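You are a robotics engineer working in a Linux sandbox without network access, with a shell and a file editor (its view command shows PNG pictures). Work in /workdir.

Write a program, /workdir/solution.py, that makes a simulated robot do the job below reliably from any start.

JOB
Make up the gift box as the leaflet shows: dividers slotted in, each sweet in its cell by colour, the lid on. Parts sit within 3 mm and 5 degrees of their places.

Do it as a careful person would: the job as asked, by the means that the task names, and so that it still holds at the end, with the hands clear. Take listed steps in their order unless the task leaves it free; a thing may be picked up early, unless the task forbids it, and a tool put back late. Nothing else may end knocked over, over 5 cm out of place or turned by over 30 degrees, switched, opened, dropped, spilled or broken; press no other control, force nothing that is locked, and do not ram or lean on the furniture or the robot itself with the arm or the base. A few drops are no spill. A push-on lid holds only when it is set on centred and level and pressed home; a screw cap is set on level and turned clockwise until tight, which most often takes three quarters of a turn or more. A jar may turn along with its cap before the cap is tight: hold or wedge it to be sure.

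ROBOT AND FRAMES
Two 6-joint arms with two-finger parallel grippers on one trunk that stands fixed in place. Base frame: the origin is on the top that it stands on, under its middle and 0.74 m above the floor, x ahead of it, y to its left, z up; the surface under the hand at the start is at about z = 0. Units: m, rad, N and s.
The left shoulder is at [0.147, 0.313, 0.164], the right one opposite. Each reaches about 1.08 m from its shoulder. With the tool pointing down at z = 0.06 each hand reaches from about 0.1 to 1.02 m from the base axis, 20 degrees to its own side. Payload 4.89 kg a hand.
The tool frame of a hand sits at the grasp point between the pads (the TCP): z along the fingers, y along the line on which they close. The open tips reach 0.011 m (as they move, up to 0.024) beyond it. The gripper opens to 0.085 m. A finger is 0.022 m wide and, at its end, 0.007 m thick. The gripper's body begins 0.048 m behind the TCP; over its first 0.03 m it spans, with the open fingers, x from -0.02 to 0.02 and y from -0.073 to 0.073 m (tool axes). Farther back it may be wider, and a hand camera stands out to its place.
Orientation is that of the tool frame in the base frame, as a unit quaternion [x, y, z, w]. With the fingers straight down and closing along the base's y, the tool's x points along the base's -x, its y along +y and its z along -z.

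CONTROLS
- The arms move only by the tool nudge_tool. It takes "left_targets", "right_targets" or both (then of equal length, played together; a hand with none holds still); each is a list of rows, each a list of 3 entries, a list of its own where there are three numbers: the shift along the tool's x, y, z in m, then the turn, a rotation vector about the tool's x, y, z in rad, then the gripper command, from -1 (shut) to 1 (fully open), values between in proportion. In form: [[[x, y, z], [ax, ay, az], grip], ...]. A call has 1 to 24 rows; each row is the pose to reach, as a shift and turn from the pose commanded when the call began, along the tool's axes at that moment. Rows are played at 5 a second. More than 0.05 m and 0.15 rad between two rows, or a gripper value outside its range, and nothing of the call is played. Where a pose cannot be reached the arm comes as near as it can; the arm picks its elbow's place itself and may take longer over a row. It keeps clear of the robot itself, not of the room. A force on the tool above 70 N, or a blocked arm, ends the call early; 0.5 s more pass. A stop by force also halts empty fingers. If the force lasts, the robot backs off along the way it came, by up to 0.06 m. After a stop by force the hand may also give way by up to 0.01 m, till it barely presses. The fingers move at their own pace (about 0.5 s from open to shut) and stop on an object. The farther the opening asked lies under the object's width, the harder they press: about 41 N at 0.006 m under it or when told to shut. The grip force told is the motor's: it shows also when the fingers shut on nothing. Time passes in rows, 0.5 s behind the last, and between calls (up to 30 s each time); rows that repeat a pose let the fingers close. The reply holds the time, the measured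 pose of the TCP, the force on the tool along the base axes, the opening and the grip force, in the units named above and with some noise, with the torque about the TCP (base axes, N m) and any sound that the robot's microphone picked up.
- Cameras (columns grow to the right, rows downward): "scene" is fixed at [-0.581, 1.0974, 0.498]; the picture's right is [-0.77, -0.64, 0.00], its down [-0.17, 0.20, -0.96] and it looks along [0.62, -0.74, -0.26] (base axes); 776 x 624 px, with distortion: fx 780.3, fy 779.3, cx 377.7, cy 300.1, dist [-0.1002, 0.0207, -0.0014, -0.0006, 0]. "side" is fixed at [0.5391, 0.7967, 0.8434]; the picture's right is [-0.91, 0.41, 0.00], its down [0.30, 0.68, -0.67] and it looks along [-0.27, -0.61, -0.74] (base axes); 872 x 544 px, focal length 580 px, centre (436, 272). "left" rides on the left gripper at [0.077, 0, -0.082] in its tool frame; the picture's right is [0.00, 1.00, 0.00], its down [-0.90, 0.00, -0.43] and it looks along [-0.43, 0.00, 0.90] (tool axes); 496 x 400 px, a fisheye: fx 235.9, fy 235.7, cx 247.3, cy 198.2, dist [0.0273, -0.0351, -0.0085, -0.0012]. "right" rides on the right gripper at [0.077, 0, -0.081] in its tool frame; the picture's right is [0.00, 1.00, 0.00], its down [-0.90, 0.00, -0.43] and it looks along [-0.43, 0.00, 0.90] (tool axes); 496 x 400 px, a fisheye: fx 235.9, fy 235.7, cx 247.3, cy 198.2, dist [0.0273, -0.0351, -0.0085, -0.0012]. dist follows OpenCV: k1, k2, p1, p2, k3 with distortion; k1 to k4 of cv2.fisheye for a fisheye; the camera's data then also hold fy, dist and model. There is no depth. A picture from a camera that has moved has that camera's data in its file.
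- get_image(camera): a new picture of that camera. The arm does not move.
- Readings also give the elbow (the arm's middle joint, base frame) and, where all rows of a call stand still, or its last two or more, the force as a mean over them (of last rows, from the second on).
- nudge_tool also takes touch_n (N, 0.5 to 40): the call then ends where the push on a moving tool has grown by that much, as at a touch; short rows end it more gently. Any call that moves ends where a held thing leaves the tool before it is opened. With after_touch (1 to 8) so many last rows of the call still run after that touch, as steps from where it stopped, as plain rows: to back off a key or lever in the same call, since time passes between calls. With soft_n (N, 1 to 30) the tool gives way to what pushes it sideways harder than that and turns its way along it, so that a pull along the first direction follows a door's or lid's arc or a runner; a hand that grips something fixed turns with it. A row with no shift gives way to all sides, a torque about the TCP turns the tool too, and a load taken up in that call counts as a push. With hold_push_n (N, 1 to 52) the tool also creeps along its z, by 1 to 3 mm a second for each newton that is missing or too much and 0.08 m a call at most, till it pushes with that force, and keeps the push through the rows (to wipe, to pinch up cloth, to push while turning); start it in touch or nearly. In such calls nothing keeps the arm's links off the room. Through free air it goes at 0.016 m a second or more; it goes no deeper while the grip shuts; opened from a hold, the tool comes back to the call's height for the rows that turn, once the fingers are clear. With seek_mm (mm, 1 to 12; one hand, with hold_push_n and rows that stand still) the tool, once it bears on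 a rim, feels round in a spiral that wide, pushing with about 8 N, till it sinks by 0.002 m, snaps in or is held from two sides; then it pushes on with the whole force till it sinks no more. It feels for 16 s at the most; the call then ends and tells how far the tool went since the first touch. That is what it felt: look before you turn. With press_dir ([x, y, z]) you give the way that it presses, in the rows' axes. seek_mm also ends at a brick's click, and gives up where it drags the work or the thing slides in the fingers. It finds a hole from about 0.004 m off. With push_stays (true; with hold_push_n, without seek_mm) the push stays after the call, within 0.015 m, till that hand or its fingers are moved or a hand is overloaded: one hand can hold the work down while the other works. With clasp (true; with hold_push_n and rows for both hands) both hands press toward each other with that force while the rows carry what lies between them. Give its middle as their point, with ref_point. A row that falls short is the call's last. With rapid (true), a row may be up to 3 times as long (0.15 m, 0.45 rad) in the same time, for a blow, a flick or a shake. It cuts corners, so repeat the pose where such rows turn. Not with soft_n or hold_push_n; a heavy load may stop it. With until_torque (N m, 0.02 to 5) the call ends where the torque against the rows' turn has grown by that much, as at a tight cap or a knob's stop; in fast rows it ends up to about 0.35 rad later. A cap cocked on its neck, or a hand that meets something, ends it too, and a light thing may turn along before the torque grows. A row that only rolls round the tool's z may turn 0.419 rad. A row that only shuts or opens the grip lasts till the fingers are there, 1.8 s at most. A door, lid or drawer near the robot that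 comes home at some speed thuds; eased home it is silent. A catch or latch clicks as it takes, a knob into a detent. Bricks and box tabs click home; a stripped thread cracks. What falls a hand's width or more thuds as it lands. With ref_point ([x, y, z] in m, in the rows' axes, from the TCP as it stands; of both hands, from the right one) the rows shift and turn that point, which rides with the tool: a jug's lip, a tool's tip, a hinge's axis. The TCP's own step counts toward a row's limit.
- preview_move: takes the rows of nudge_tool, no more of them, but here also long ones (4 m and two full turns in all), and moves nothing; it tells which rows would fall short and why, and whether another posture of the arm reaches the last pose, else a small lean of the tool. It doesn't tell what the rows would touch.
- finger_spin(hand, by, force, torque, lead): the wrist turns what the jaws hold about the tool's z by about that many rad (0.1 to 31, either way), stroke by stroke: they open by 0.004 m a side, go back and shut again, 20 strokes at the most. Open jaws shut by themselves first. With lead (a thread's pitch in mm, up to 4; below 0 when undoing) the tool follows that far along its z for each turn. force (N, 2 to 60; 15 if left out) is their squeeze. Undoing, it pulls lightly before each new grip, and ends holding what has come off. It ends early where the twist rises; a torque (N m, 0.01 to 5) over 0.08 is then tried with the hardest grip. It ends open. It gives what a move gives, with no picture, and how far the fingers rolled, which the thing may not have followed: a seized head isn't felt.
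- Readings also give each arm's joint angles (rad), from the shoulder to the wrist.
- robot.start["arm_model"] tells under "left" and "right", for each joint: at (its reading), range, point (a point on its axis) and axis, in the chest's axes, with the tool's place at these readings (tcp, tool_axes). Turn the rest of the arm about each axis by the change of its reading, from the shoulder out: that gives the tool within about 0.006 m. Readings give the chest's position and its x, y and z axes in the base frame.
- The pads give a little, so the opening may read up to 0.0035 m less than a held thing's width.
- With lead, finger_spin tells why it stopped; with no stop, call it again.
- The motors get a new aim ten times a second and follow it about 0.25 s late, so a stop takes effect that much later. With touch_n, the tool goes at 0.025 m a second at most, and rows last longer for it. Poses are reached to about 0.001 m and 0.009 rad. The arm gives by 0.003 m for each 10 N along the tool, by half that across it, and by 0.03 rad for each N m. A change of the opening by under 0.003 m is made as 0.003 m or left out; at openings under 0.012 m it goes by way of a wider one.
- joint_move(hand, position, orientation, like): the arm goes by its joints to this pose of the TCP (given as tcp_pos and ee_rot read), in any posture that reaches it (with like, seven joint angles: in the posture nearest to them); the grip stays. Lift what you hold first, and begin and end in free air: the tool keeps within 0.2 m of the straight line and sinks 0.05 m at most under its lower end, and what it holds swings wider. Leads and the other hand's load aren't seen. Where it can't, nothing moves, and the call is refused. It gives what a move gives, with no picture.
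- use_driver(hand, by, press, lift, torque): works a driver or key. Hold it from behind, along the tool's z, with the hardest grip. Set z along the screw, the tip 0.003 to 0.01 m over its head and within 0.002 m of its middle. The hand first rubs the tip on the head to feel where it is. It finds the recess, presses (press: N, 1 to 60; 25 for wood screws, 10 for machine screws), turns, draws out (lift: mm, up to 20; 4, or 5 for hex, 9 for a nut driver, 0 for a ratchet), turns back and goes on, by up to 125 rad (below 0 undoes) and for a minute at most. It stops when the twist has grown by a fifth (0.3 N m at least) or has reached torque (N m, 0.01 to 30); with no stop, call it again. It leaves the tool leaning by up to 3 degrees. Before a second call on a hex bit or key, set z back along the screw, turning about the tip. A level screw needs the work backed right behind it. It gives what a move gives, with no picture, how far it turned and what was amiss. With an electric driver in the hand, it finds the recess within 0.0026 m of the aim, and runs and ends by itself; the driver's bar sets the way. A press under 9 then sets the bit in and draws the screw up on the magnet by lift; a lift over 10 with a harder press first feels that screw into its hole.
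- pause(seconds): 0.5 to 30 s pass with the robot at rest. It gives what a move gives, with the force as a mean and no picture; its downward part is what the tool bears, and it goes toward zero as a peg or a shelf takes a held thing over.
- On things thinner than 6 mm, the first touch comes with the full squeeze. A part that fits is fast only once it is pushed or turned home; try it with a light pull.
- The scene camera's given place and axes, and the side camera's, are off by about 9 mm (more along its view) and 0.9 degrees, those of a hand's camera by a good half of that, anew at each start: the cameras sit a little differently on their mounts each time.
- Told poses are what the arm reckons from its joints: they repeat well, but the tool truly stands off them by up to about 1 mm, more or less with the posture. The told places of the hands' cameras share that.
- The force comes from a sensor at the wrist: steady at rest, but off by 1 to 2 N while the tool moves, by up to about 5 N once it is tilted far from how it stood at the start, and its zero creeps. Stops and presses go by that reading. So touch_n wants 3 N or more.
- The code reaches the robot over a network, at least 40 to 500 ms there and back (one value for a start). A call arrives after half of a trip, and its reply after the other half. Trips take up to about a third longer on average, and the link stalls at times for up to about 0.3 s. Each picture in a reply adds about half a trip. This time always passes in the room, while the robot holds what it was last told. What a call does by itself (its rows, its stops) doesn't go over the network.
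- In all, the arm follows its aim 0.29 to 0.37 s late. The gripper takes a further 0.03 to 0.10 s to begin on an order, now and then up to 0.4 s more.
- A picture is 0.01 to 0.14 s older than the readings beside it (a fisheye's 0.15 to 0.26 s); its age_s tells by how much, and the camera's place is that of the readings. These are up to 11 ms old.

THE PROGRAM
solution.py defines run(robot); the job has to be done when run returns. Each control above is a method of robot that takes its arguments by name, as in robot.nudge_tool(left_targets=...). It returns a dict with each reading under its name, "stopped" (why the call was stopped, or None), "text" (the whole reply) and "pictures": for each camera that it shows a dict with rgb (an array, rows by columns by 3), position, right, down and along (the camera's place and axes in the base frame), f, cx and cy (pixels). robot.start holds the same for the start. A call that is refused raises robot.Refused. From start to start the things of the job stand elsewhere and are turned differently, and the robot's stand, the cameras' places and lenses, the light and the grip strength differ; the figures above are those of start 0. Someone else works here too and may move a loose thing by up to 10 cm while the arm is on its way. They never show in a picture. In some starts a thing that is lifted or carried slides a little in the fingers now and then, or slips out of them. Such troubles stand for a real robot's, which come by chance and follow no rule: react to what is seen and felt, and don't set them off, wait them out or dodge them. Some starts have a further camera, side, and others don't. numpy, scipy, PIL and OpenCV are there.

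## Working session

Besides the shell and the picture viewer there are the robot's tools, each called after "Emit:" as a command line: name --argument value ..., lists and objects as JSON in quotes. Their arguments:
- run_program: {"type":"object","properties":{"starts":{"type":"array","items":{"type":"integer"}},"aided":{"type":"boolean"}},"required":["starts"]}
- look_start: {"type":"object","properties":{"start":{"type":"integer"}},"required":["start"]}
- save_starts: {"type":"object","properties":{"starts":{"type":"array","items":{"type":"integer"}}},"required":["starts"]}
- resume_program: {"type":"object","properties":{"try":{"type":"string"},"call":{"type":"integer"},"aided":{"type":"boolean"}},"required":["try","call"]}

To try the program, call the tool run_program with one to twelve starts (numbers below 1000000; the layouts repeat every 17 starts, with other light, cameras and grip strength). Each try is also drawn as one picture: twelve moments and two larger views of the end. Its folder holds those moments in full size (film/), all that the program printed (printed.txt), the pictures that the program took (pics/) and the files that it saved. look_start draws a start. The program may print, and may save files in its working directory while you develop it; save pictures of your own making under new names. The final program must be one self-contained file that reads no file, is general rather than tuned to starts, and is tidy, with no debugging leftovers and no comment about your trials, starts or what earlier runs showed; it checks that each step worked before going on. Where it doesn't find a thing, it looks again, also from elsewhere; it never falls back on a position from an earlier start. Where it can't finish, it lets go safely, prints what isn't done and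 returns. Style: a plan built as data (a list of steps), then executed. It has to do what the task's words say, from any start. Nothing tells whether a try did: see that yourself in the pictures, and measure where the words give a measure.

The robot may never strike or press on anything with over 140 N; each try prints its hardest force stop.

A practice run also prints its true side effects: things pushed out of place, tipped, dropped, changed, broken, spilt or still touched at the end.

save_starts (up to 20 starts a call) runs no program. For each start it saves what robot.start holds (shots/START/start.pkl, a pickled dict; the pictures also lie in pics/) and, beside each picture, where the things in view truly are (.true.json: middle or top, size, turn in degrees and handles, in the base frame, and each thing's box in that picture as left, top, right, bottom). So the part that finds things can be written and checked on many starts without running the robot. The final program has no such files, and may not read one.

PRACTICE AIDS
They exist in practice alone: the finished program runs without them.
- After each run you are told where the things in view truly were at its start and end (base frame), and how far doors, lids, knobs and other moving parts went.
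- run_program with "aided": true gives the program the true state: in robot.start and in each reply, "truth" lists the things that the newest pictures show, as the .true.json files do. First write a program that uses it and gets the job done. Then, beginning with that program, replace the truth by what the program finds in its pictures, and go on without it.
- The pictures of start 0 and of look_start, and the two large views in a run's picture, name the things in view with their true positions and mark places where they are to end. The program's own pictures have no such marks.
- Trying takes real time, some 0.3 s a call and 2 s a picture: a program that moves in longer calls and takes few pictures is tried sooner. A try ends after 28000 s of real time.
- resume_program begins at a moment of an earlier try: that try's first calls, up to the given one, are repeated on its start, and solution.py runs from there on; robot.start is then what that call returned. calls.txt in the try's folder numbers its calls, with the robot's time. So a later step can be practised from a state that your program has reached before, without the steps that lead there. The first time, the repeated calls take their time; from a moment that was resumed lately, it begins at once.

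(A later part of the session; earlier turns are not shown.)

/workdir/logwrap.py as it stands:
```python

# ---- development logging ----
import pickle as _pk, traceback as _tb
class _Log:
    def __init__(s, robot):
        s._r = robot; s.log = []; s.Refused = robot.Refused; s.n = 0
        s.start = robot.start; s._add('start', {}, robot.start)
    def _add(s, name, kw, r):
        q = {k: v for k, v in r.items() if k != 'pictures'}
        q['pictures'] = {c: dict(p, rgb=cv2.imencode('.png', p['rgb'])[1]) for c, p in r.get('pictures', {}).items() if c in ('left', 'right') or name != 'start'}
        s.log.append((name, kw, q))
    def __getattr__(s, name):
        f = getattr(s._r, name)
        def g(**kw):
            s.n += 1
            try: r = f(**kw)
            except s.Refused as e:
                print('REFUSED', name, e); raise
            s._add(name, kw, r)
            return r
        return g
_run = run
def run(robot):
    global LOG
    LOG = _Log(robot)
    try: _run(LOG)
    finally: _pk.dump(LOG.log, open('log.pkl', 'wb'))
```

View /workdir/v/a.png

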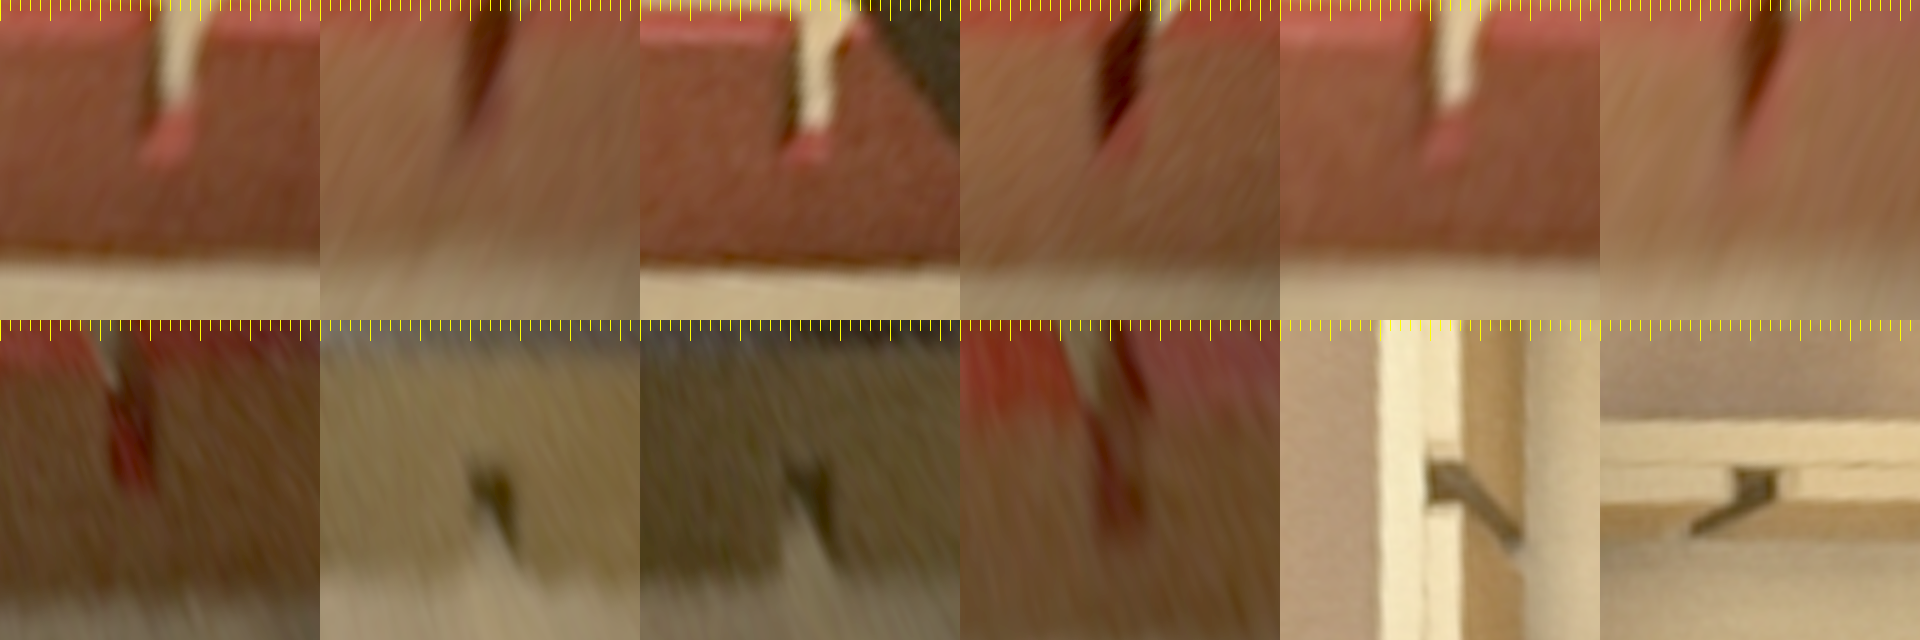

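```bash
cd /workdir && ls && cat build.sh && cat src/a_head.py src/b_view.py
```

```text
__pycache__
base.py
build.sh
dev.py
dump.py
exp.py
exp2.py
fit0.py
geo.py
lib.py
logwrap.py
mont.py
pics
pics.py
resume.py
runs
shots
solution.py
src
start0
t.py
v
#!/bin/bash
# build.sh MAIN : library + MAIN + logging
cd /workdir; cat src/[a-m]_*.py > lib.py; cat lib.py $1 logwrap.py > solution.py; python3 -m py_compile solution.py
"""Makes up the gift box as its leaflet shows: dividers, sweets, lid."""
from dataclasses import dataclass, replace

import cv2
import numpy as np
from scipy.ndimage import map_coordinates
from scipy.spatial.transform import Rotation

# Sizes of the parts, in m. A part's x is its long side, its z points up.
BOX_HALF = np.array([0.111, 0.099])
BOX_INNER = np.array([0.103, 0.091])
BOX_RIM = 0.046
BOX_FLOOR = 0.006
GROOVE = np.array([0.035, 0.031])
CELL = 2 * GROOVE
DIVIDER_HALF = {"long": 0.106, "short": 0.094}
DIVIDER_HEIGHT = 0.024
DIVIDER_THICK = 0.004
RACK_FLOOR = 0.008
PLUG_HALF = np.array([0.1025, 0.0905])
PLUG_WIDTH = 0.01
PLUG_DEPTH = 0.006
LID_TOP = 0.009
HANDLE_HALF = np.array([0.034, 0.007])
HANDLE_TOP = 0.031

UP = np.array([0.0, 0.0, 1.0])


# ---------------------------------------------------------------- geometry

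def wrap(angle, period=2 * np.pi):
    return (angle + period / 2) % period - period / 2


def turn(vector):
    return Rotation.from_rotvec(vector).as_matrix()


def turn_vector(matrix):
    return Rotation.from_matrix(matrix).as_rotvec()


def heading(yaw):
    return np.array([np.cos(yaw), np.sin(yaw), 0.0])


@dataclass(frozen=True)
class Frame:
    """A place and three axes."""
    pos: np.ndarray
    rot: np.ndarray

    @staticmethod
    def flat(x, y, yaw, z=0.0):
        return Frame(np.array([x, y, z], float), turn(yaw * UP))

    @property
    def yaw(self):
        return np.arctan2(self.rot[1, 0], self.rot[0, 0])

    def to_world(self, points):
        return np.asarray(points) @ self.rot.T + self.pos

    def to_local(self, points):
        return (np.asarray(points) - self.pos) @ self.rot

    def __matmul__(self, other):
        return Frame(self.to_world(other.pos), self.rot @ other.rot)

    def inverse(self):
        return Frame(-self.pos @ self.rot, self.rot.T)

    def moved(self, step):
        """Shifted by step[:3] and turned by step[3:6], along its own axes."""
        return Frame(self.to_world(step[:3]), self.rot @ turn(step[3:6]))


@dataclass(frozen=True)
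class Pose:
    """A tool pose. The fingers point down, leaning by `lean` toward the heading `yaw`;
    the hand's camera lies on the side opposite that heading. The yaw is not wrapped."""
    pos: np.ndarray
    yaw: float
    lean: float = 0.0

    @property
    def frame(self):
        rot = turn(self.yaw * UP) @ turn([0, -self.lean, 0]) @ np.diag([-1.0, 1.0, -1.0])
        return Frame(np.asarray(self.pos, float), rot)

    def shifted(self, step):
        return replace(self, pos=self.pos + np.asarray(step))

    def at_height(self, z):
        return replace(self, pos=np.array([self.pos[0], self.pos[1], z]))


# ---------------------------------------------------------------- pictures

GREY = np.float32([0.3, 0.5, 0.2])
WOODY = np.float32([0.0, 1.0, -0.7])


def picture_axes(picture):
    axes = np.array([picture["right"], picture["down"], picture["along"]]).T
    return Rotation.from_matrix(axes).as_matrix()


class Camera:
    """A hand's camera: how it sits on the tool, as told and as measured."""

    def __init__(self, picture, tool):
        self.told = tool.inverse() @ Frame(np.asarray(picture["position"]), picture_axes(picture))
        self.mount = self.told
        self.calibrated = False


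class View:
    """One fisheye picture, with the tool's pose at that time."""

    def __init__(self, picture, camera, tcp, opening):
        self.camera = camera
        self.rgb = cv2.GaussianBlur(picture["rgb"].astype(np.float32), (0, 0), 0.6)
        self.grey = self.rgb @ GREY
        self.log = np.log(self.rgb + 8)
        self.focal = np.array([picture["f"], picture["fy"]])
        self.centre = np.array([picture["cx"], picture["cy"]])
        self.dist = picture["dist"]
        self.tool = Frame(np.asarray(tcp, float), picture_axes(picture) @ camera.told.rot.T)
        self.clear = self._clear_pixels(opening)

    @property
    def eye(self):
        return self.tool @ self.camera.mount

    def _radius(self, angle):
        k, a2 = self.dist, angle * angle
        return angle * (1 + a2 * (k[0] + a2 * (k[1] + a2 * (k[2] + a2 * k[3]))))

    def project(self, points, eye=None):
        q = (eye or self.eye).to_local(points)
        r = np.maximum(np.hypot(q[..., 0], q[..., 1]), 1e-9)
        angle = np.minimum(np.arctan2(r, q[..., 2]), 1.35)
        return q[..., :2] * (self._radius(angle) / r)[..., None] * self.focal + self.centre

    def rays(self, pixels):
        d = (np.asarray(pixels, float) - self.centre) / self.focal
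        r = np.maximum(np.linalg.norm(d, axis=-1), 1e-9)
        table = np.linspace(0, 1.35, 400)
        angle = np.interp(r, self._radius(table), table)
        local = np.concatenate([d * (np.sin(angle) / r)[..., None], np.cos(angle)[..., None]], -1)
        return local @ self.eye.rot.T

    def on_plane(self, pixels, z):
        rays, origin = self.rays(pixels), self.eye.pos
        return origin + rays * ((z - origin[2]) / np.minimum(rays[..., 2], -1e-3))[..., None]

    def _clear_pixels(self, opening):
        """True where the picture shows the room, not the gripper or the lens's rim."""
        rows, cols = self.grey.shape
        mask = np.zeros((rows, cols), np.uint8)
        cv2.circle(mask, tuple(int(v) for v in self.centre), int(cols / 2) - 6, 1, -1)
        mask[:3], mask[-3:] = 0, 0
        pad, tip = opening / 2, tip_reach(opening)
        margin = 0.001 if self.camera.calibrated else 0.005
        solids = [(0.011, [(pad, tip), (pad + 0.007, tip), (pad + 0.007, tip - 0.04), (pad, tip - 0.04)]),
                  (0.008, [(pad, tip - 0.006), (pad + 0.013, tip - 0.006), (pad + 0.013, tip - 0.04)]),
                  (0.02, [(pad, tip - 0.04), (pad + 0.013, tip - 0.04), (0.02, -0.07), (0.006, -0.07)]),
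                  (0.014, [(pad + 0.01, tip - 0.038), (pad + 0.032, tip - 0.047), (pad + 0.036, -0.085),
                           (0.02, -0.085)]),
                  (0.02, [(0, -0.062), (0.05, -0.062), (0.05, -0.1), (0, -0.1)])]
        for half, corners in solids:
            for side in (1, -1):
                points = [(x, side * y + dy, z + margin) for y, z in corners
                          for x in (half + margin, -half) for dy in (-margin, margin)]
                pixels = self.project(np.array(points), self.camera.mount)
                cv2.fillConvexPoly(mask, cv2.convexHull(pixels.astype(np.int32)), 0)
        return mask.astype(bool)

    def sees(self, pixels):
        rows, cols = self.clear.shape
        u, v = np.rint(pixels[..., 0]).astype(int), np.rint(pixels[..., 1]).astype(int)
        return self.clear[np.clip(v, 0, rows - 1), np.clip(u, 0, cols - 1)]

    def from_above(self, frame, half, cell, image=None):
        """The picture laid onto the xy plane of `frame`, and where that is valid.
        Columns run along its x and rows along its y, both from -half to half."""
        ticks = np.arange(-round(half / cell), round(half / cell) + 1) * cell
        x, y = np.meshgrid(ticks, ticks)
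        pixels = self.project(frame.to_world(np.stack([x, y, 0 * x], -1))).astype(np.float32)
        flat = cv2.remap(self.rgb if image is None else image, pixels[..., 0], pixels[..., 1], cv2.INTER_LINEAR)
        return flat, self.sees(pixels)


def tip_reach(opening):
    """How far the finger tips stand beyond the TCP."""
    return np.sqrt(0.0571 ** 2 - (opening / 2 - 0.005) ** 2) - 0.0325


# ---------------------------------------------------------------- fitting outlines to pictures

class Outline:
    """Edges of a part as sample points. A segment is given by its two ends, the way toward its
    brighter side, and the normals of a face that has to look at the camera and of one that must not.
    Brightness is the mix `tint` of red, green and blue."""

    def __init__(self, segments, tint=GREY, spacing=0.004):
        samples = []
        for group, (start, end, bright, shown, hidden) in enumerate(segments):
            length = np.linalg.norm(end - start)
            for t in np.linspace(0, 1, max(3, round(length / spacing) + 1)):
                samples.append([start + t * (end - start), (end - start) / length, bright, shown, hidden, [group] * 3])
        self.points, self.along, self.bright, self.shown, self.hidden, group = np.array(samples).transpose(1, 0, 2)
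        self.group = group[:, 0].astype(int)
        self.tint = tint


@dataclass
class Matches:
    view: View
    points: np.ndarray
    pixels: np.ndarray
    normals: np.ndarray
    group: np.ndarray
    visible: int

    def misses(self, frame, eye, bloom):
        drawn = self.view.project(frame.to_world(self.points), eye)
        return ((drawn - self.pixels) * self.normals).sum(1) - bloom


def match_edges(view, outline, frame, reach):
    """Looks for each visible sample's edge within `reach` pixels across it."""
    points = frame.to_world(outline.points)
    pixels = view.project(points)
    along = view.project(points + 1e-4 * outline.along @ frame.rot.T) - pixels
    along /= np.linalg.norm(along, axis=1, keepdims=True) + 1e-12
    normals = along[:, ::-1] * [-1, 1]
    bright = view.project(points + 1e-4 * outline.bright @ frame.rot.T) - pixels
    normals *= np.where((bright * normals).sum(1) < 0, -1, 1)[:, None]
    to_eye = frame.to_local(view.eye.pos) - outline.points
    facing = ((to_eye * outline.shown).sum(1) > 0) & ((to_eye * outline.hidden).sum(1) <= 0)
    shown = facing & view.sees(pixels + 2 * normals) & view.sees(pixels - 2 * normals)
    pixels, along, normals = pixels[shown], along[shown], normals[shown]
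    if not shown.any():
        return Matches(view, outline.points[shown], pixels, normals, outline.group[shown], 0)

    offsets = np.arange(-reach - 1, reach + 1.01, 0.25)
    profile = 0
    for slide in (-1, 0, 1):
        spots = (pixels[:, None] + offsets[:, None] * normals[:, None] + slide * along[:, None]).astype(np.float32)
        profile = profile + cv2.remap(view.rgb, spots[..., 0], spots[..., 1], cv2.INTER_CUBIC) / 3
    change = profile[:, 5:] - profile[:, :-5]
    slope = change @ outline.tint
    offsets = (offsets[5:] + offsets[:-5]) / 2
    best = np.clip(slope.argmax(1), 1, len(offsets) - 2)
    before, peak, after = (slope[np.arange(len(best)), best + k] for k in (-1, 0, 1))
    where = offsets[best] + 0.125 * (before - after) / np.minimum(before - 2 * peak + after, -1e-6)
    found = (peak > 3.5) & (peak >= before) & (peak >= after)
    return Matches(view, outline.points[shown][found], (pixels + where[:, None] * normals)[found],
                   normals[found], outline.group[shown][found], int(shown.sum()))


def robust_solve(misses, spread, scale, rounds=4):
    """Gauss-Newton from zero with Cauchy weights; `spread` is each unknown's prior range."""
    spread = np.asarray(spread, float)
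    x = np.zeros(len(spread))
    free = np.flatnonzero(spread)
    for _ in range(rounds):
        r = misses(x)
        jacobian = np.stack([(misses(x + 1e-6 * np.eye(len(x))[k]) - r) / 1e-6 for k in free], 1)
        weighted = jacobian / (1 + (r / scale) ** 2)[:, None]
        prior = np.diag((scale / spread[free]) ** 2)
        x[free] -= np.linalg.solve(weighted.T @ jacobian + prior, weighted.T @ r + prior @ x[free])
    return x


@dataclass
class Fit:
    frame: Frame
    support: float
    count: int


ON_TABLE = (0.02, 0.02, 0, 0, 0, 0.2)


def fit_outline(views, outline, frame, freedom=ON_TABLE, reaches=(6, 3, 2, 1.5), calibrate=False):
    """Moves `frame` till the outline lies on the pictures' edges. With `calibrate`, the mount of
    the views' camera is fitted too. The support is the share of visible samples that agree."""
    camera = views[0].camera
    spread = [*freedom, 0.3] + [0.005 * calibrate] * 3 + [0.01 * calibrate] * 3
    for reach in reaches:
        matches = [match_edges(view, outline, frame, reach) for view in views]

        def misses(x):
            part, mount = frame.moved(x[:6]), camera.mount.moved(x[7:])
            return np.concatenate([m.misses(part, m.view.tool @ mount, x[6]) for m in matches])

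        if sum(len(m.points) for m in matches) < 10:
            return Fit(frame, 0.0, 0)
        x = robust_solve(misses, spread, max(reach / 4, 0.35))
        count = int((np.abs(misses(x)) < 0.8).sum())
        frame = frame.moved(x[:6])
        if calibrate:
            camera.mount = camera.mount.moved(x[7:])
    return Fit(frame, count / sum(m.visible for m in matches), count)
```

```bash
cd /workdir && cat src/c_box.py src/m_hand.py && cat exp.py logwrap.py resume.py dev.py
```

```text
# ---------------------------------------------------------------- the parts' outlines

AXES = np.eye(3)
SIDES = [(axis, sign * AXES[axis], AXES[1 - axis]) for axis in (0, 1) for sign in (1, -1)]


def box_outline(with_floor):
    segments = []
    for axis, out, along in SIDES:
        length, groove = BOX_INNER[1 - axis] - 0.005, GROOVE[1 - axis]
        outer = out * BOX_HALF[axis] + BOX_RIM * UP
        segments.append((outer - length * along, outer + length * along, -out, UP, -UP))
        for a, b in ((-length, -groove - 0.006), (0.006 - groove, groove - 0.006), (groove + 0.006, length)):
            for z, bright in ((BOX_RIM, out), (BOX_FLOOR, -out))[:1 + with_floor]:
                inner = out * BOX_INNER[axis] + z * UP
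                segments.append((inner + a * along, inner + b * along, bright, -out, -UP))
    return Outline(segments)


def block_segments(half, bottom, top):
    """The silhouette of a dark block."""
    segments = []
    for axis, out, along in SIDES:
        middle, reach = out * half[axis], along * (half[1 - axis] - min(half) / 2)
        segments.append((middle + top * UP - reach, middle + top * UP + reach, out, UP, out))
        segments.append((middle + bottom * UP - reach, middle + bottom * UP + reach, out, out, -UP))
    return segments


def lid_outline():
    segments = []
    for axis, out, along in SIDES:
        reach = along * (PLUG_HALF[1 - axis] - PLUG_WIDTH - 0.002)
        for inset, bright in ((0, -out), (PLUG_WIDTH, out)):
            middle = out * (PLUG_HALF[axis] - inset) + PLUG_DEPTH * UP
            segments.append((middle - reach, middle + reach, bright, UP, -UP))
    return Outline(segments + block_segments(HANDLE_HALF, LID_TOP, HANDLE_TOP))


EMPTY_BOX = box_outline(True)
BOX_TOP = box_outline(False)
LID = lid_outline()
DIVIDER = {kind: Outline(block_segments((half, DIVIDER_THICK / 2), 0, DIVIDER_HEIGHT), WOODY)
           for kind, half in DIVIDER_HALF.items()}


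# ---------------------------------------------------------------- finding parts

CELL_SIZE = 0.002


def find_bars(view, feature, centre, radius, z, bars, width, contrast, count):
    """Where thin bars, high in the picture `feature`, lie on the plane at height z. Each bar is
    (x, y, half length in x, half length in y, weight). Gives the best frames, best first."""
    margin = max(np.hypot(abs(x) + dx, abs(y) + dy) for x, y, dx, dy, _ in bars)
    flat, seen = view.from_above(Frame.flat(*centre[:2], 0, z), radius + margin, CELL_SIZE, feature)
    size, kernel = len(flat), int(width / CELL_SIZE) | 1
    ticks = (np.arange(size) - size // 2) * CELL_SIZE
    within = np.hypot(*np.meshgrid(ticks, ticks)) < radius
    found = []
    for yaw in np.radians(np.arange(0, 180, 3)):
        warp = cv2.getRotationMatrix2D((size // 2, size // 2), np.degrees(yaw), 1)
        turned = cv2.warpAffine(flat, warp, (size, size))
        valid = cv2.warpAffine(seen.astype(np.float32), warp, (size, size))
        ridges = [valid * np.tanh(cv2.morphologyEx(cv2.blur(turned, smooth), cv2.MORPH_TOPHAT, across) / contrast)
                  for smooth, across in (((3, 1), np.ones((kernel, 1))), ((1, 3), np.ones((1, kernel))))]
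        score = 0
        for x, y, dx, dy, weight in bars:
            mean = cv2.blur(ridges[int(dy > dx)], (int(2 * dx / CELL_SIZE) | 1, int(2 * dy / CELL_SIZE) | 1))
            score = score + weight * np.roll(mean, (-round(y / CELL_SIZE), -round(x / CELL_SIZE)), (0, 1))
        peaks = np.argwhere(within & (score > 0.25) & (score == cv2.dilate(score, np.ones((9, 15)))))
        for row, col in peaks:
            x, y, _ = Frame.flat(*centre[:2], yaw).to_world([ticks[col], ticks[row], 0])
            found.append((score[row, col], x, y, yaw))
    frames = []
    for _, x, y, yaw in sorted(found, reverse=True):
        frame = Frame.flat(x, y, yaw)
        if not any(alike(frame, other, margin) for other in frames):
            frames.append(frame); frame.__dict__['score']=_
            if len(frames) == count:
                break
    return frames


def alike(one, other, length):
    along, across, _ = np.abs(one.to_local(other.pos))
    return along < length and across < 0.017 and abs(wrap(one.yaw - other.yaw, np.pi)) < 0.35


def stopped_bar(half, half_width, beyond):
    return [(0, 0, half, half_width, 1.0)] + [(s * (half + beyond), 0, beyond - 0.004, half_width, -0.3) for s in (1, -1)]


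def best_fit(view, outline, frames, least_support, least_count):
    freedom = ON_TABLE if view.camera.calibrated else (0.02, 0.02, 0.006, 0.015, 0.015, 0.2)
    fits = [fit_outline([view], outline, frame, freedom) for frame in frames]
    fits = [fit for fit in fits if fit.support > least_support and fit.count > least_count]
    return max(fits, key=lambda fit: fit.count, default=None)


def find_box(view, centre, radius):
    x, y = (BOX_HALF + BOX_INNER) / 2
    bars = [(s * x, 0, 0.002, y, 0.25) for s in (1, -1)] + [(0, s * y, x, 0.002, 0.25) for s in (1, -1)]
    frames = find_bars(view, view.log[..., 1], centre, radius, BOX_RIM, bars, 0.018, 0.2, 5)
    slack = BOX_HALF[0] - BOX_HALF[1]
    frames += [frame @ Frame.flat(sx * slack, sy * slack, np.pi / 2)
               for frame in frames[:1] for sx in (1, -1) for sy in (1, -1)]
    return best_fit(view, BOX_TOP, frames, 0.7, 90)


def find_lid(view, centre, radius):
    redness = view.log[..., 0] - view.log[..., 1]
    bars = stopped_bar(HANDLE_HALF[0], 0.006, 0.012)
    frames = find_bars(view, redness, centre, radius, HANDLE_TOP - 0.005, bars, 0.04, 0.6, 6)
    return best_fit(view, LID, frames, 0.5, 110)


def redness(view, frame):
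    """How much redder than its surroundings the top of a divider at `frame` is."""
    along = np.linspace(-0.08, 0.08, 40)[:, None] * AXES[0]
    means = []
    for offset in (DIVIDER_HEIGHT * UP, 0.015 * AXES[1], -0.015 * AXES[1]):
        pixels = view.project(frame.to_world(along + offset))
        u, v = np.rint(pixels[view.sees(pixels)]).astype(int).T
        means.append(np.median(view.log[v, u] @ [1, -1, 0]) if len(u) else 0.0)
    return means[0] - max(means[1:])


def find_dividers(view, kind, centre, radius):
    """The dividers of this kind that stand upright in their holder."""
    bars = stopped_bar(DIVIDER_HALF[kind], 0.002, 0.01)
    red = view.log @ np.float32([1, -1, 0])
    feature = {"long": 1.5, "short": -1.0}[kind] * red - np.log(np.maximum(view.rgb @ WOODY, 0) + 10)
    fits = []
    for frame in find_bars(view, feature, centre, radius, RACK_FLOOR + 0.018, bars, 0.026, 0.6, 6):
        fit = fit_outline([view], DIVIDER[kind], replace(frame, pos=frame.pos + RACK_FLOOR * UP))
        fit.score=frame.score
        fits.append(fit)
    return fits

# ---------------------------------------------------------------- the hands

FULL_OPENING = 0.085


class Trouble(Exception):
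    """A step did not go as it should."""


class Hand:
    def __init__(self, robot, side):
        self.robot, self.side = robot, side
        self.sign = 1 if side == "left" else -1
        self.base = np.array(robot.start["arm_model"][side]["point"][0]) * [1, 1, 0]
        self.asked_opening = FULL_OPENING
        self._read(robot.start)
        self.camera = Camera(robot.start["pictures"][side], self.tool)

    def _read(self, reply):
        def reading(name):
            return np.array(reply[f"{self.side}_{name}"], float)

        self.tool = Frame(reading("tcp_pos"), Rotation.from_quat(reading("ee_rot")).as_matrix())
        self.force, self.torque = reading("wrist_force"), reading("torque")
        self.opening, self.squeeze = float(reading("width")), float(reading("grip_force"))
        self.stopped = reply["stopped"]
        joints = reading("joint angles")
        closing, fingers = self.tool.rot[:, 1], self.tool.rot[:, 2]
        rough = self.sign * (joints[6] - joints[0])
        yaw = rough + wrap(np.arctan2(-closing[0], closing[1]) - rough)
        self.pose = Pose(self.tool.pos, yaw, np.arctan2(fingers @ heading(yaw), -fingers[2]))

    def neutral_yaw(self, pos):
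        """The yaw at which the last joint stands in the middle of its range."""
        x, y = (np.asarray(pos) - self.base)[:2]
        return np.arctan2(y, x) + self.sign * np.arcsin(min(1.0, 0.134 / np.hypot(x, y)))

    def easy_yaw(self, pos, yaw, period=np.pi):
        neutral = self.neutral_yaw(pos)
        return neutral + wrap(yaw - neutral, period)

    def _row(self, frame, origin):
        grip = float(np.clip(2 * self.asked_opening / FULL_OPENING - 1, -1, 1))
        step = origin.inverse() @ frame
        return [step.pos.tolist(), turn_vector(step.rot).tolist(), grip]

    def _play(self, rows, **options):
        reply = self.robot.nudge_tool(**{self.side + "_targets": rows}, **options)
        self._read(reply)
        return reply

    def _path(self, poses, stride, swing):
        path, last = [], self.pose
        for pose in poses:
            turned = abs(pose.yaw - last.yaw) + abs(pose.lean - last.lean)
            count = max(1, int(np.ceil(max(np.linalg.norm(pose.pos - last.pos) / stride, turned / swing))))
            for t in np.arange(1, count + 1) / count:
                path.append(Pose(last.pos + t * (pose.pos - last.pos), last.yaw + t * (pose.yaw - last.yaw),
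                                 last.lean + t * (pose.lean - last.lean)))
            last = pose
        return path

    def go(self, *poses, stride=0.03, **options):
        """Moves through the poses on straight lines. False if the move was stopped."""
        path, origin = self._path(poses, stride, 0.11), self.tool
        while path:
            part, path = path[:22], path[22:]
            rows = [self._row(pose.frame, origin) for pose in part]
            self._play(rows + rows[-1:] * (not path), **options)
            if self.stopped:
                return False
            origin = part[-1].frame
        return True

    def nudge(self, steps, **options):
        """Plays shifts (base axes, from where the tool stands) without turning the tool."""
        rows = [self._row(Frame(self.tool.pos + step, self.tool.rot), self.tool) for step in steps]
        self._play(rows, **options)
        return not self.stopped

    def set_opening(self, opening):
        self.asked_opening = opening
        self.nudge([np.zeros(3)] * 3)

    def rest(self):
        """Waits, so that the force is read as a mean at rest."""
        self._read(self.robot.pause(seconds=0.5))
        return self.force

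    def look(self):
        picture = self.robot.get_image(camera=self.side)["pictures"][self.side]
        return View(picture, self.camera, self.tool.pos, self.opening)

def P(x,y,z,yaw=0,lean=0): return Pose(np.array([x,y,z]),yaw,lean)
def calib(H,box):
    y0=H.easy_yaw(box.pos,box.yaw,np.pi/2); vs=[]
    for dy,z,lean in [(0,0.2,-0.4),(-1,0.09,0),(0,0.09,0),(1,0.12,-0.3)]:
        H.go(Pose(box.pos+z*UP,y0+dy*np.pi/2,lean)); vs.append(H.look())
    f=fit_outline(vs,EMPTY_BOX,box,reaches=(12,8,4,2.5,2,1.5),calibrate=True); H.camera.calibrated=True
    print(H.side,f.frame.pos,f.frame.yaw,f.support,H.camera.mount.pos)
    return f.frame
def run(robot):
    np.set_printoptions(precision=4,suppress=True,linewidth=200)
    R = Hand(robot,'right'); L = Hand(robot,'left')
    R.go(R.pose.at_height(0.33)); L.go(L.pose.at_height(0.33),P(0.42,0.55,0.33))
    R.go(P(0.38,-0.03,0.33),P(0.38,-0.03,0.28,0,-0.2)); f=find_box(R.look(),(0.33,-0.03),0.25); print(f.support,f.count)
    box=calib(R,Frame.flat(*f.frame.pos[:2],f.frame.yaw))
    R.go(R.pose.at_height(0.2),P(0.33,-0.1,0.26)); R.go(P(0.29,-0.25,0.26,0,-0.3)); v=R.look(); print(R.pose,R.stopped)
    R.go(P(0.38,-0.33,0.26,0,-0.3)); R.look()
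    R.go(P(0.5,-0.38,0.28,0,0)); f=find_lid(R.look(),(0.5,-0.35),0.25); print(f and (f.support,f.count))
    R.go(P(0.42,-0.55,0.3))
    L.go(P(0.36,0.3,0.25),Pose(box.pos+0.25*UP,0))
    box=calib(L,box)
    L.go(L.pose.at_height(0.2),P(0.33,0.15,0.2)); L.go(P(0.36,0.3,0.22,0,-0.3)); L.look()
    s=np.array([t['centre'] for t in robot.get_image(camera='left')['truth'] if 'mochi' in t['name']]); c=s.mean(0)
    L.go(P(c[0]+0.05,c[1],0.15,0,-0.4)); L.look()
    k=np.hypot(*(s[:,:2]-L.base[:2]).T).argmax(); L.asked_opening=0.055
    L.go(P(*s[k,:2],0.085,0,0)); L.look()

# ---- development logging ----
import pickle as _pk, traceback as _tb
class _Log:
    def __init__(s, robot):
        s._r = robot; s.log = []; s.Refused = robot.Refused; s.n = 0
        s.start = robot.start; s._add('start', {}, robot.start)
    def _add(s, name, kw, r):
        q = {k: v for k, v in r.items() if k != 'pictures'}
        q['pictures'] = {c: dict(p, rgb=cv2.imencode('.png', p['rgb'])[1]) for c, p in r.get('pictures', {}).items() if c in ('left', 'right') or name != 'start'}
        s.log.append((name, kw, q))
    def __getattr__(s, name):
        f = getattr(s._r, name)
        def g(**kw):
            s.n += 1
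            try: r = f(**kw)
            except s.Refused as e:
                print('REFUSED', name, e); raise
            s._add(name, kw, r)
            return r
        return g
_run = run
def run(robot):
    global LOG
    LOG = _Log(robot)
    try: _run(LOG)
    finally: _pk.dump(LOG.log, open('log.pkl', 'wb'))

def resume(robot):
    if 'arm_model' in robot.start and 'left' in robot.start.get('pictures',{}) and 'right' in robot.start['pictures']: return
    s = dict(robot.pause(seconds=0.5)); s['pictures'] = {}
    for c in ('left','right'): s['pictures'].update(robot.get_image(camera=c)['pictures'])
    s['arm_model'] = {'left': {'point': [[0.06,0.42,0]]}, 'right': {'point': [[0.06,-0.42,0]]}}
    robot.start = s
from lib import *
from geo import loadlog
from mont import mont
import pickle, json, glob
def toolof(r,side): return Frame(np.array(r[side+'_tcp_pos']),Rotation.from_quat(r[side+'_ee_rot']).as_matrix())
def views(run,cams=None):
    """{index: View}; cameras are built from the first picture of each side"""
    L=loadlog(run); cams={} if cams is None else cams; out={}; last=None
    for i,(n,kw,r) in enumerate(L):
        if 'left_tcp_pos' in r: last=r
        for side,p in r['pictures'].items():
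            if side not in ('left','right'): continue
            if side not in cams: cams[side]=Camera(p,toolof(last,side))
            v=View(p,cams[side],last[side+'_tcp_pos'],last[side+'_width']); v.side=side; v.truth=r.get('truth'); v.raw=p['rgb']; v.opening=last[side+'_width']
            if n=='get_image': out[i]=v
    return out,cams,L
def top(v,frame,hx,hy,cell,img=None):
    x,y=np.meshgrid(np.arange(-hx,hx,cell),np.arange(hy,-hy,-cell))
    uv=v.project(frame.to_world(np.stack([x,y,0*x],-1))).astype(np.float32)
    return cv2.remap(v.raw[...,::-1].copy() if img is None else img,uv[...,0],uv[...,1],cv2.INTER_CUBIC)
def draw(v,outline=None,frame=None,s=2,im=None,col=(0,255,0),gamma=0.8):
    if im is None: im=cv2.resize((255*(v.raw[...,::-1]/255.)**gamma).astype(np.uint8),None,fx=s,fy=s,interpolation=cv2.INTER_CUBIC)
    if outline is not None:
        for p in v.project(frame.to_world(outline.points if hasattr(outline,'points') else outline)):
            cv2.circle(im,(int((p[0]+.5)*s),int((p[1]+.5)*s)),1,col,-1)
    return im
def shot(s,side):
    S=pickle.load(open(f'shots/{s}/start.pkl','rb')); p=S['pictures'][side]
    v=View(p,Camera(p,toolof(S,side)),S[side+'_tcp_pos'],S[side+'_width']); v.raw=p['rgb']
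    T=[]
    for fn in glob.glob(f'shots/{s}/pics/*.true.json'):
        J=json.load(open(fn)); J=J if isinstance(J,list) else J.get('things',J)
        for t in J:
            if not any(u['name']==t['name'] and u['centre']==t['centre'] for u in T): T.append(t)
    v.truth=T
    return v
def err(frame,T,name):
    c=[t for t in T if t['name'].startswith(name)]
    if not c: return None
    t=min(c,key=lambda t:np.hypot(*(np.array(t['centre'][:2])-frame.pos[:2])))
    F=Frame.flat(*t['centre'][:2],np.radians(t['yaw']))
    return (F.to_local(frame.pos)[:2]*1000).round(1).tolist(),round(float(np.degrees(wrap(frame.yaw-F.yaw,np.pi))),1)
_cal={}
def survey(s):
    V,cams,L=views(f'runs/012_start{s}'); k=sorted(V); W=[V[i] for i in k]
    b=[t for t in W[3].truth if 'wooden' in t['name']][0]; box=Frame.flat(*b['centre'][:2],np.radians(b['yaw']))
    moved=s in (2,4,8,9,14)
    f=fit_outline(W[2:7] if moved else W[1:5],EMPTY_BOX,box,reaches=(12,8,4,2.5,2,1.5),calibrate=True)
    g=fit_outline(W[8:12],EMPTY_BOX,box,reaches=(12,8,4,2.5,2,1.5),calibrate=True)
    for c in cams.values(): c.calibrated=True
    for v in W: v.clear=v._clear_pixels(v.opening)
    return W
STARTS=[1, 2, 3, 4, 7, 8, 9, 10, 11, 12, 14, 15]
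```

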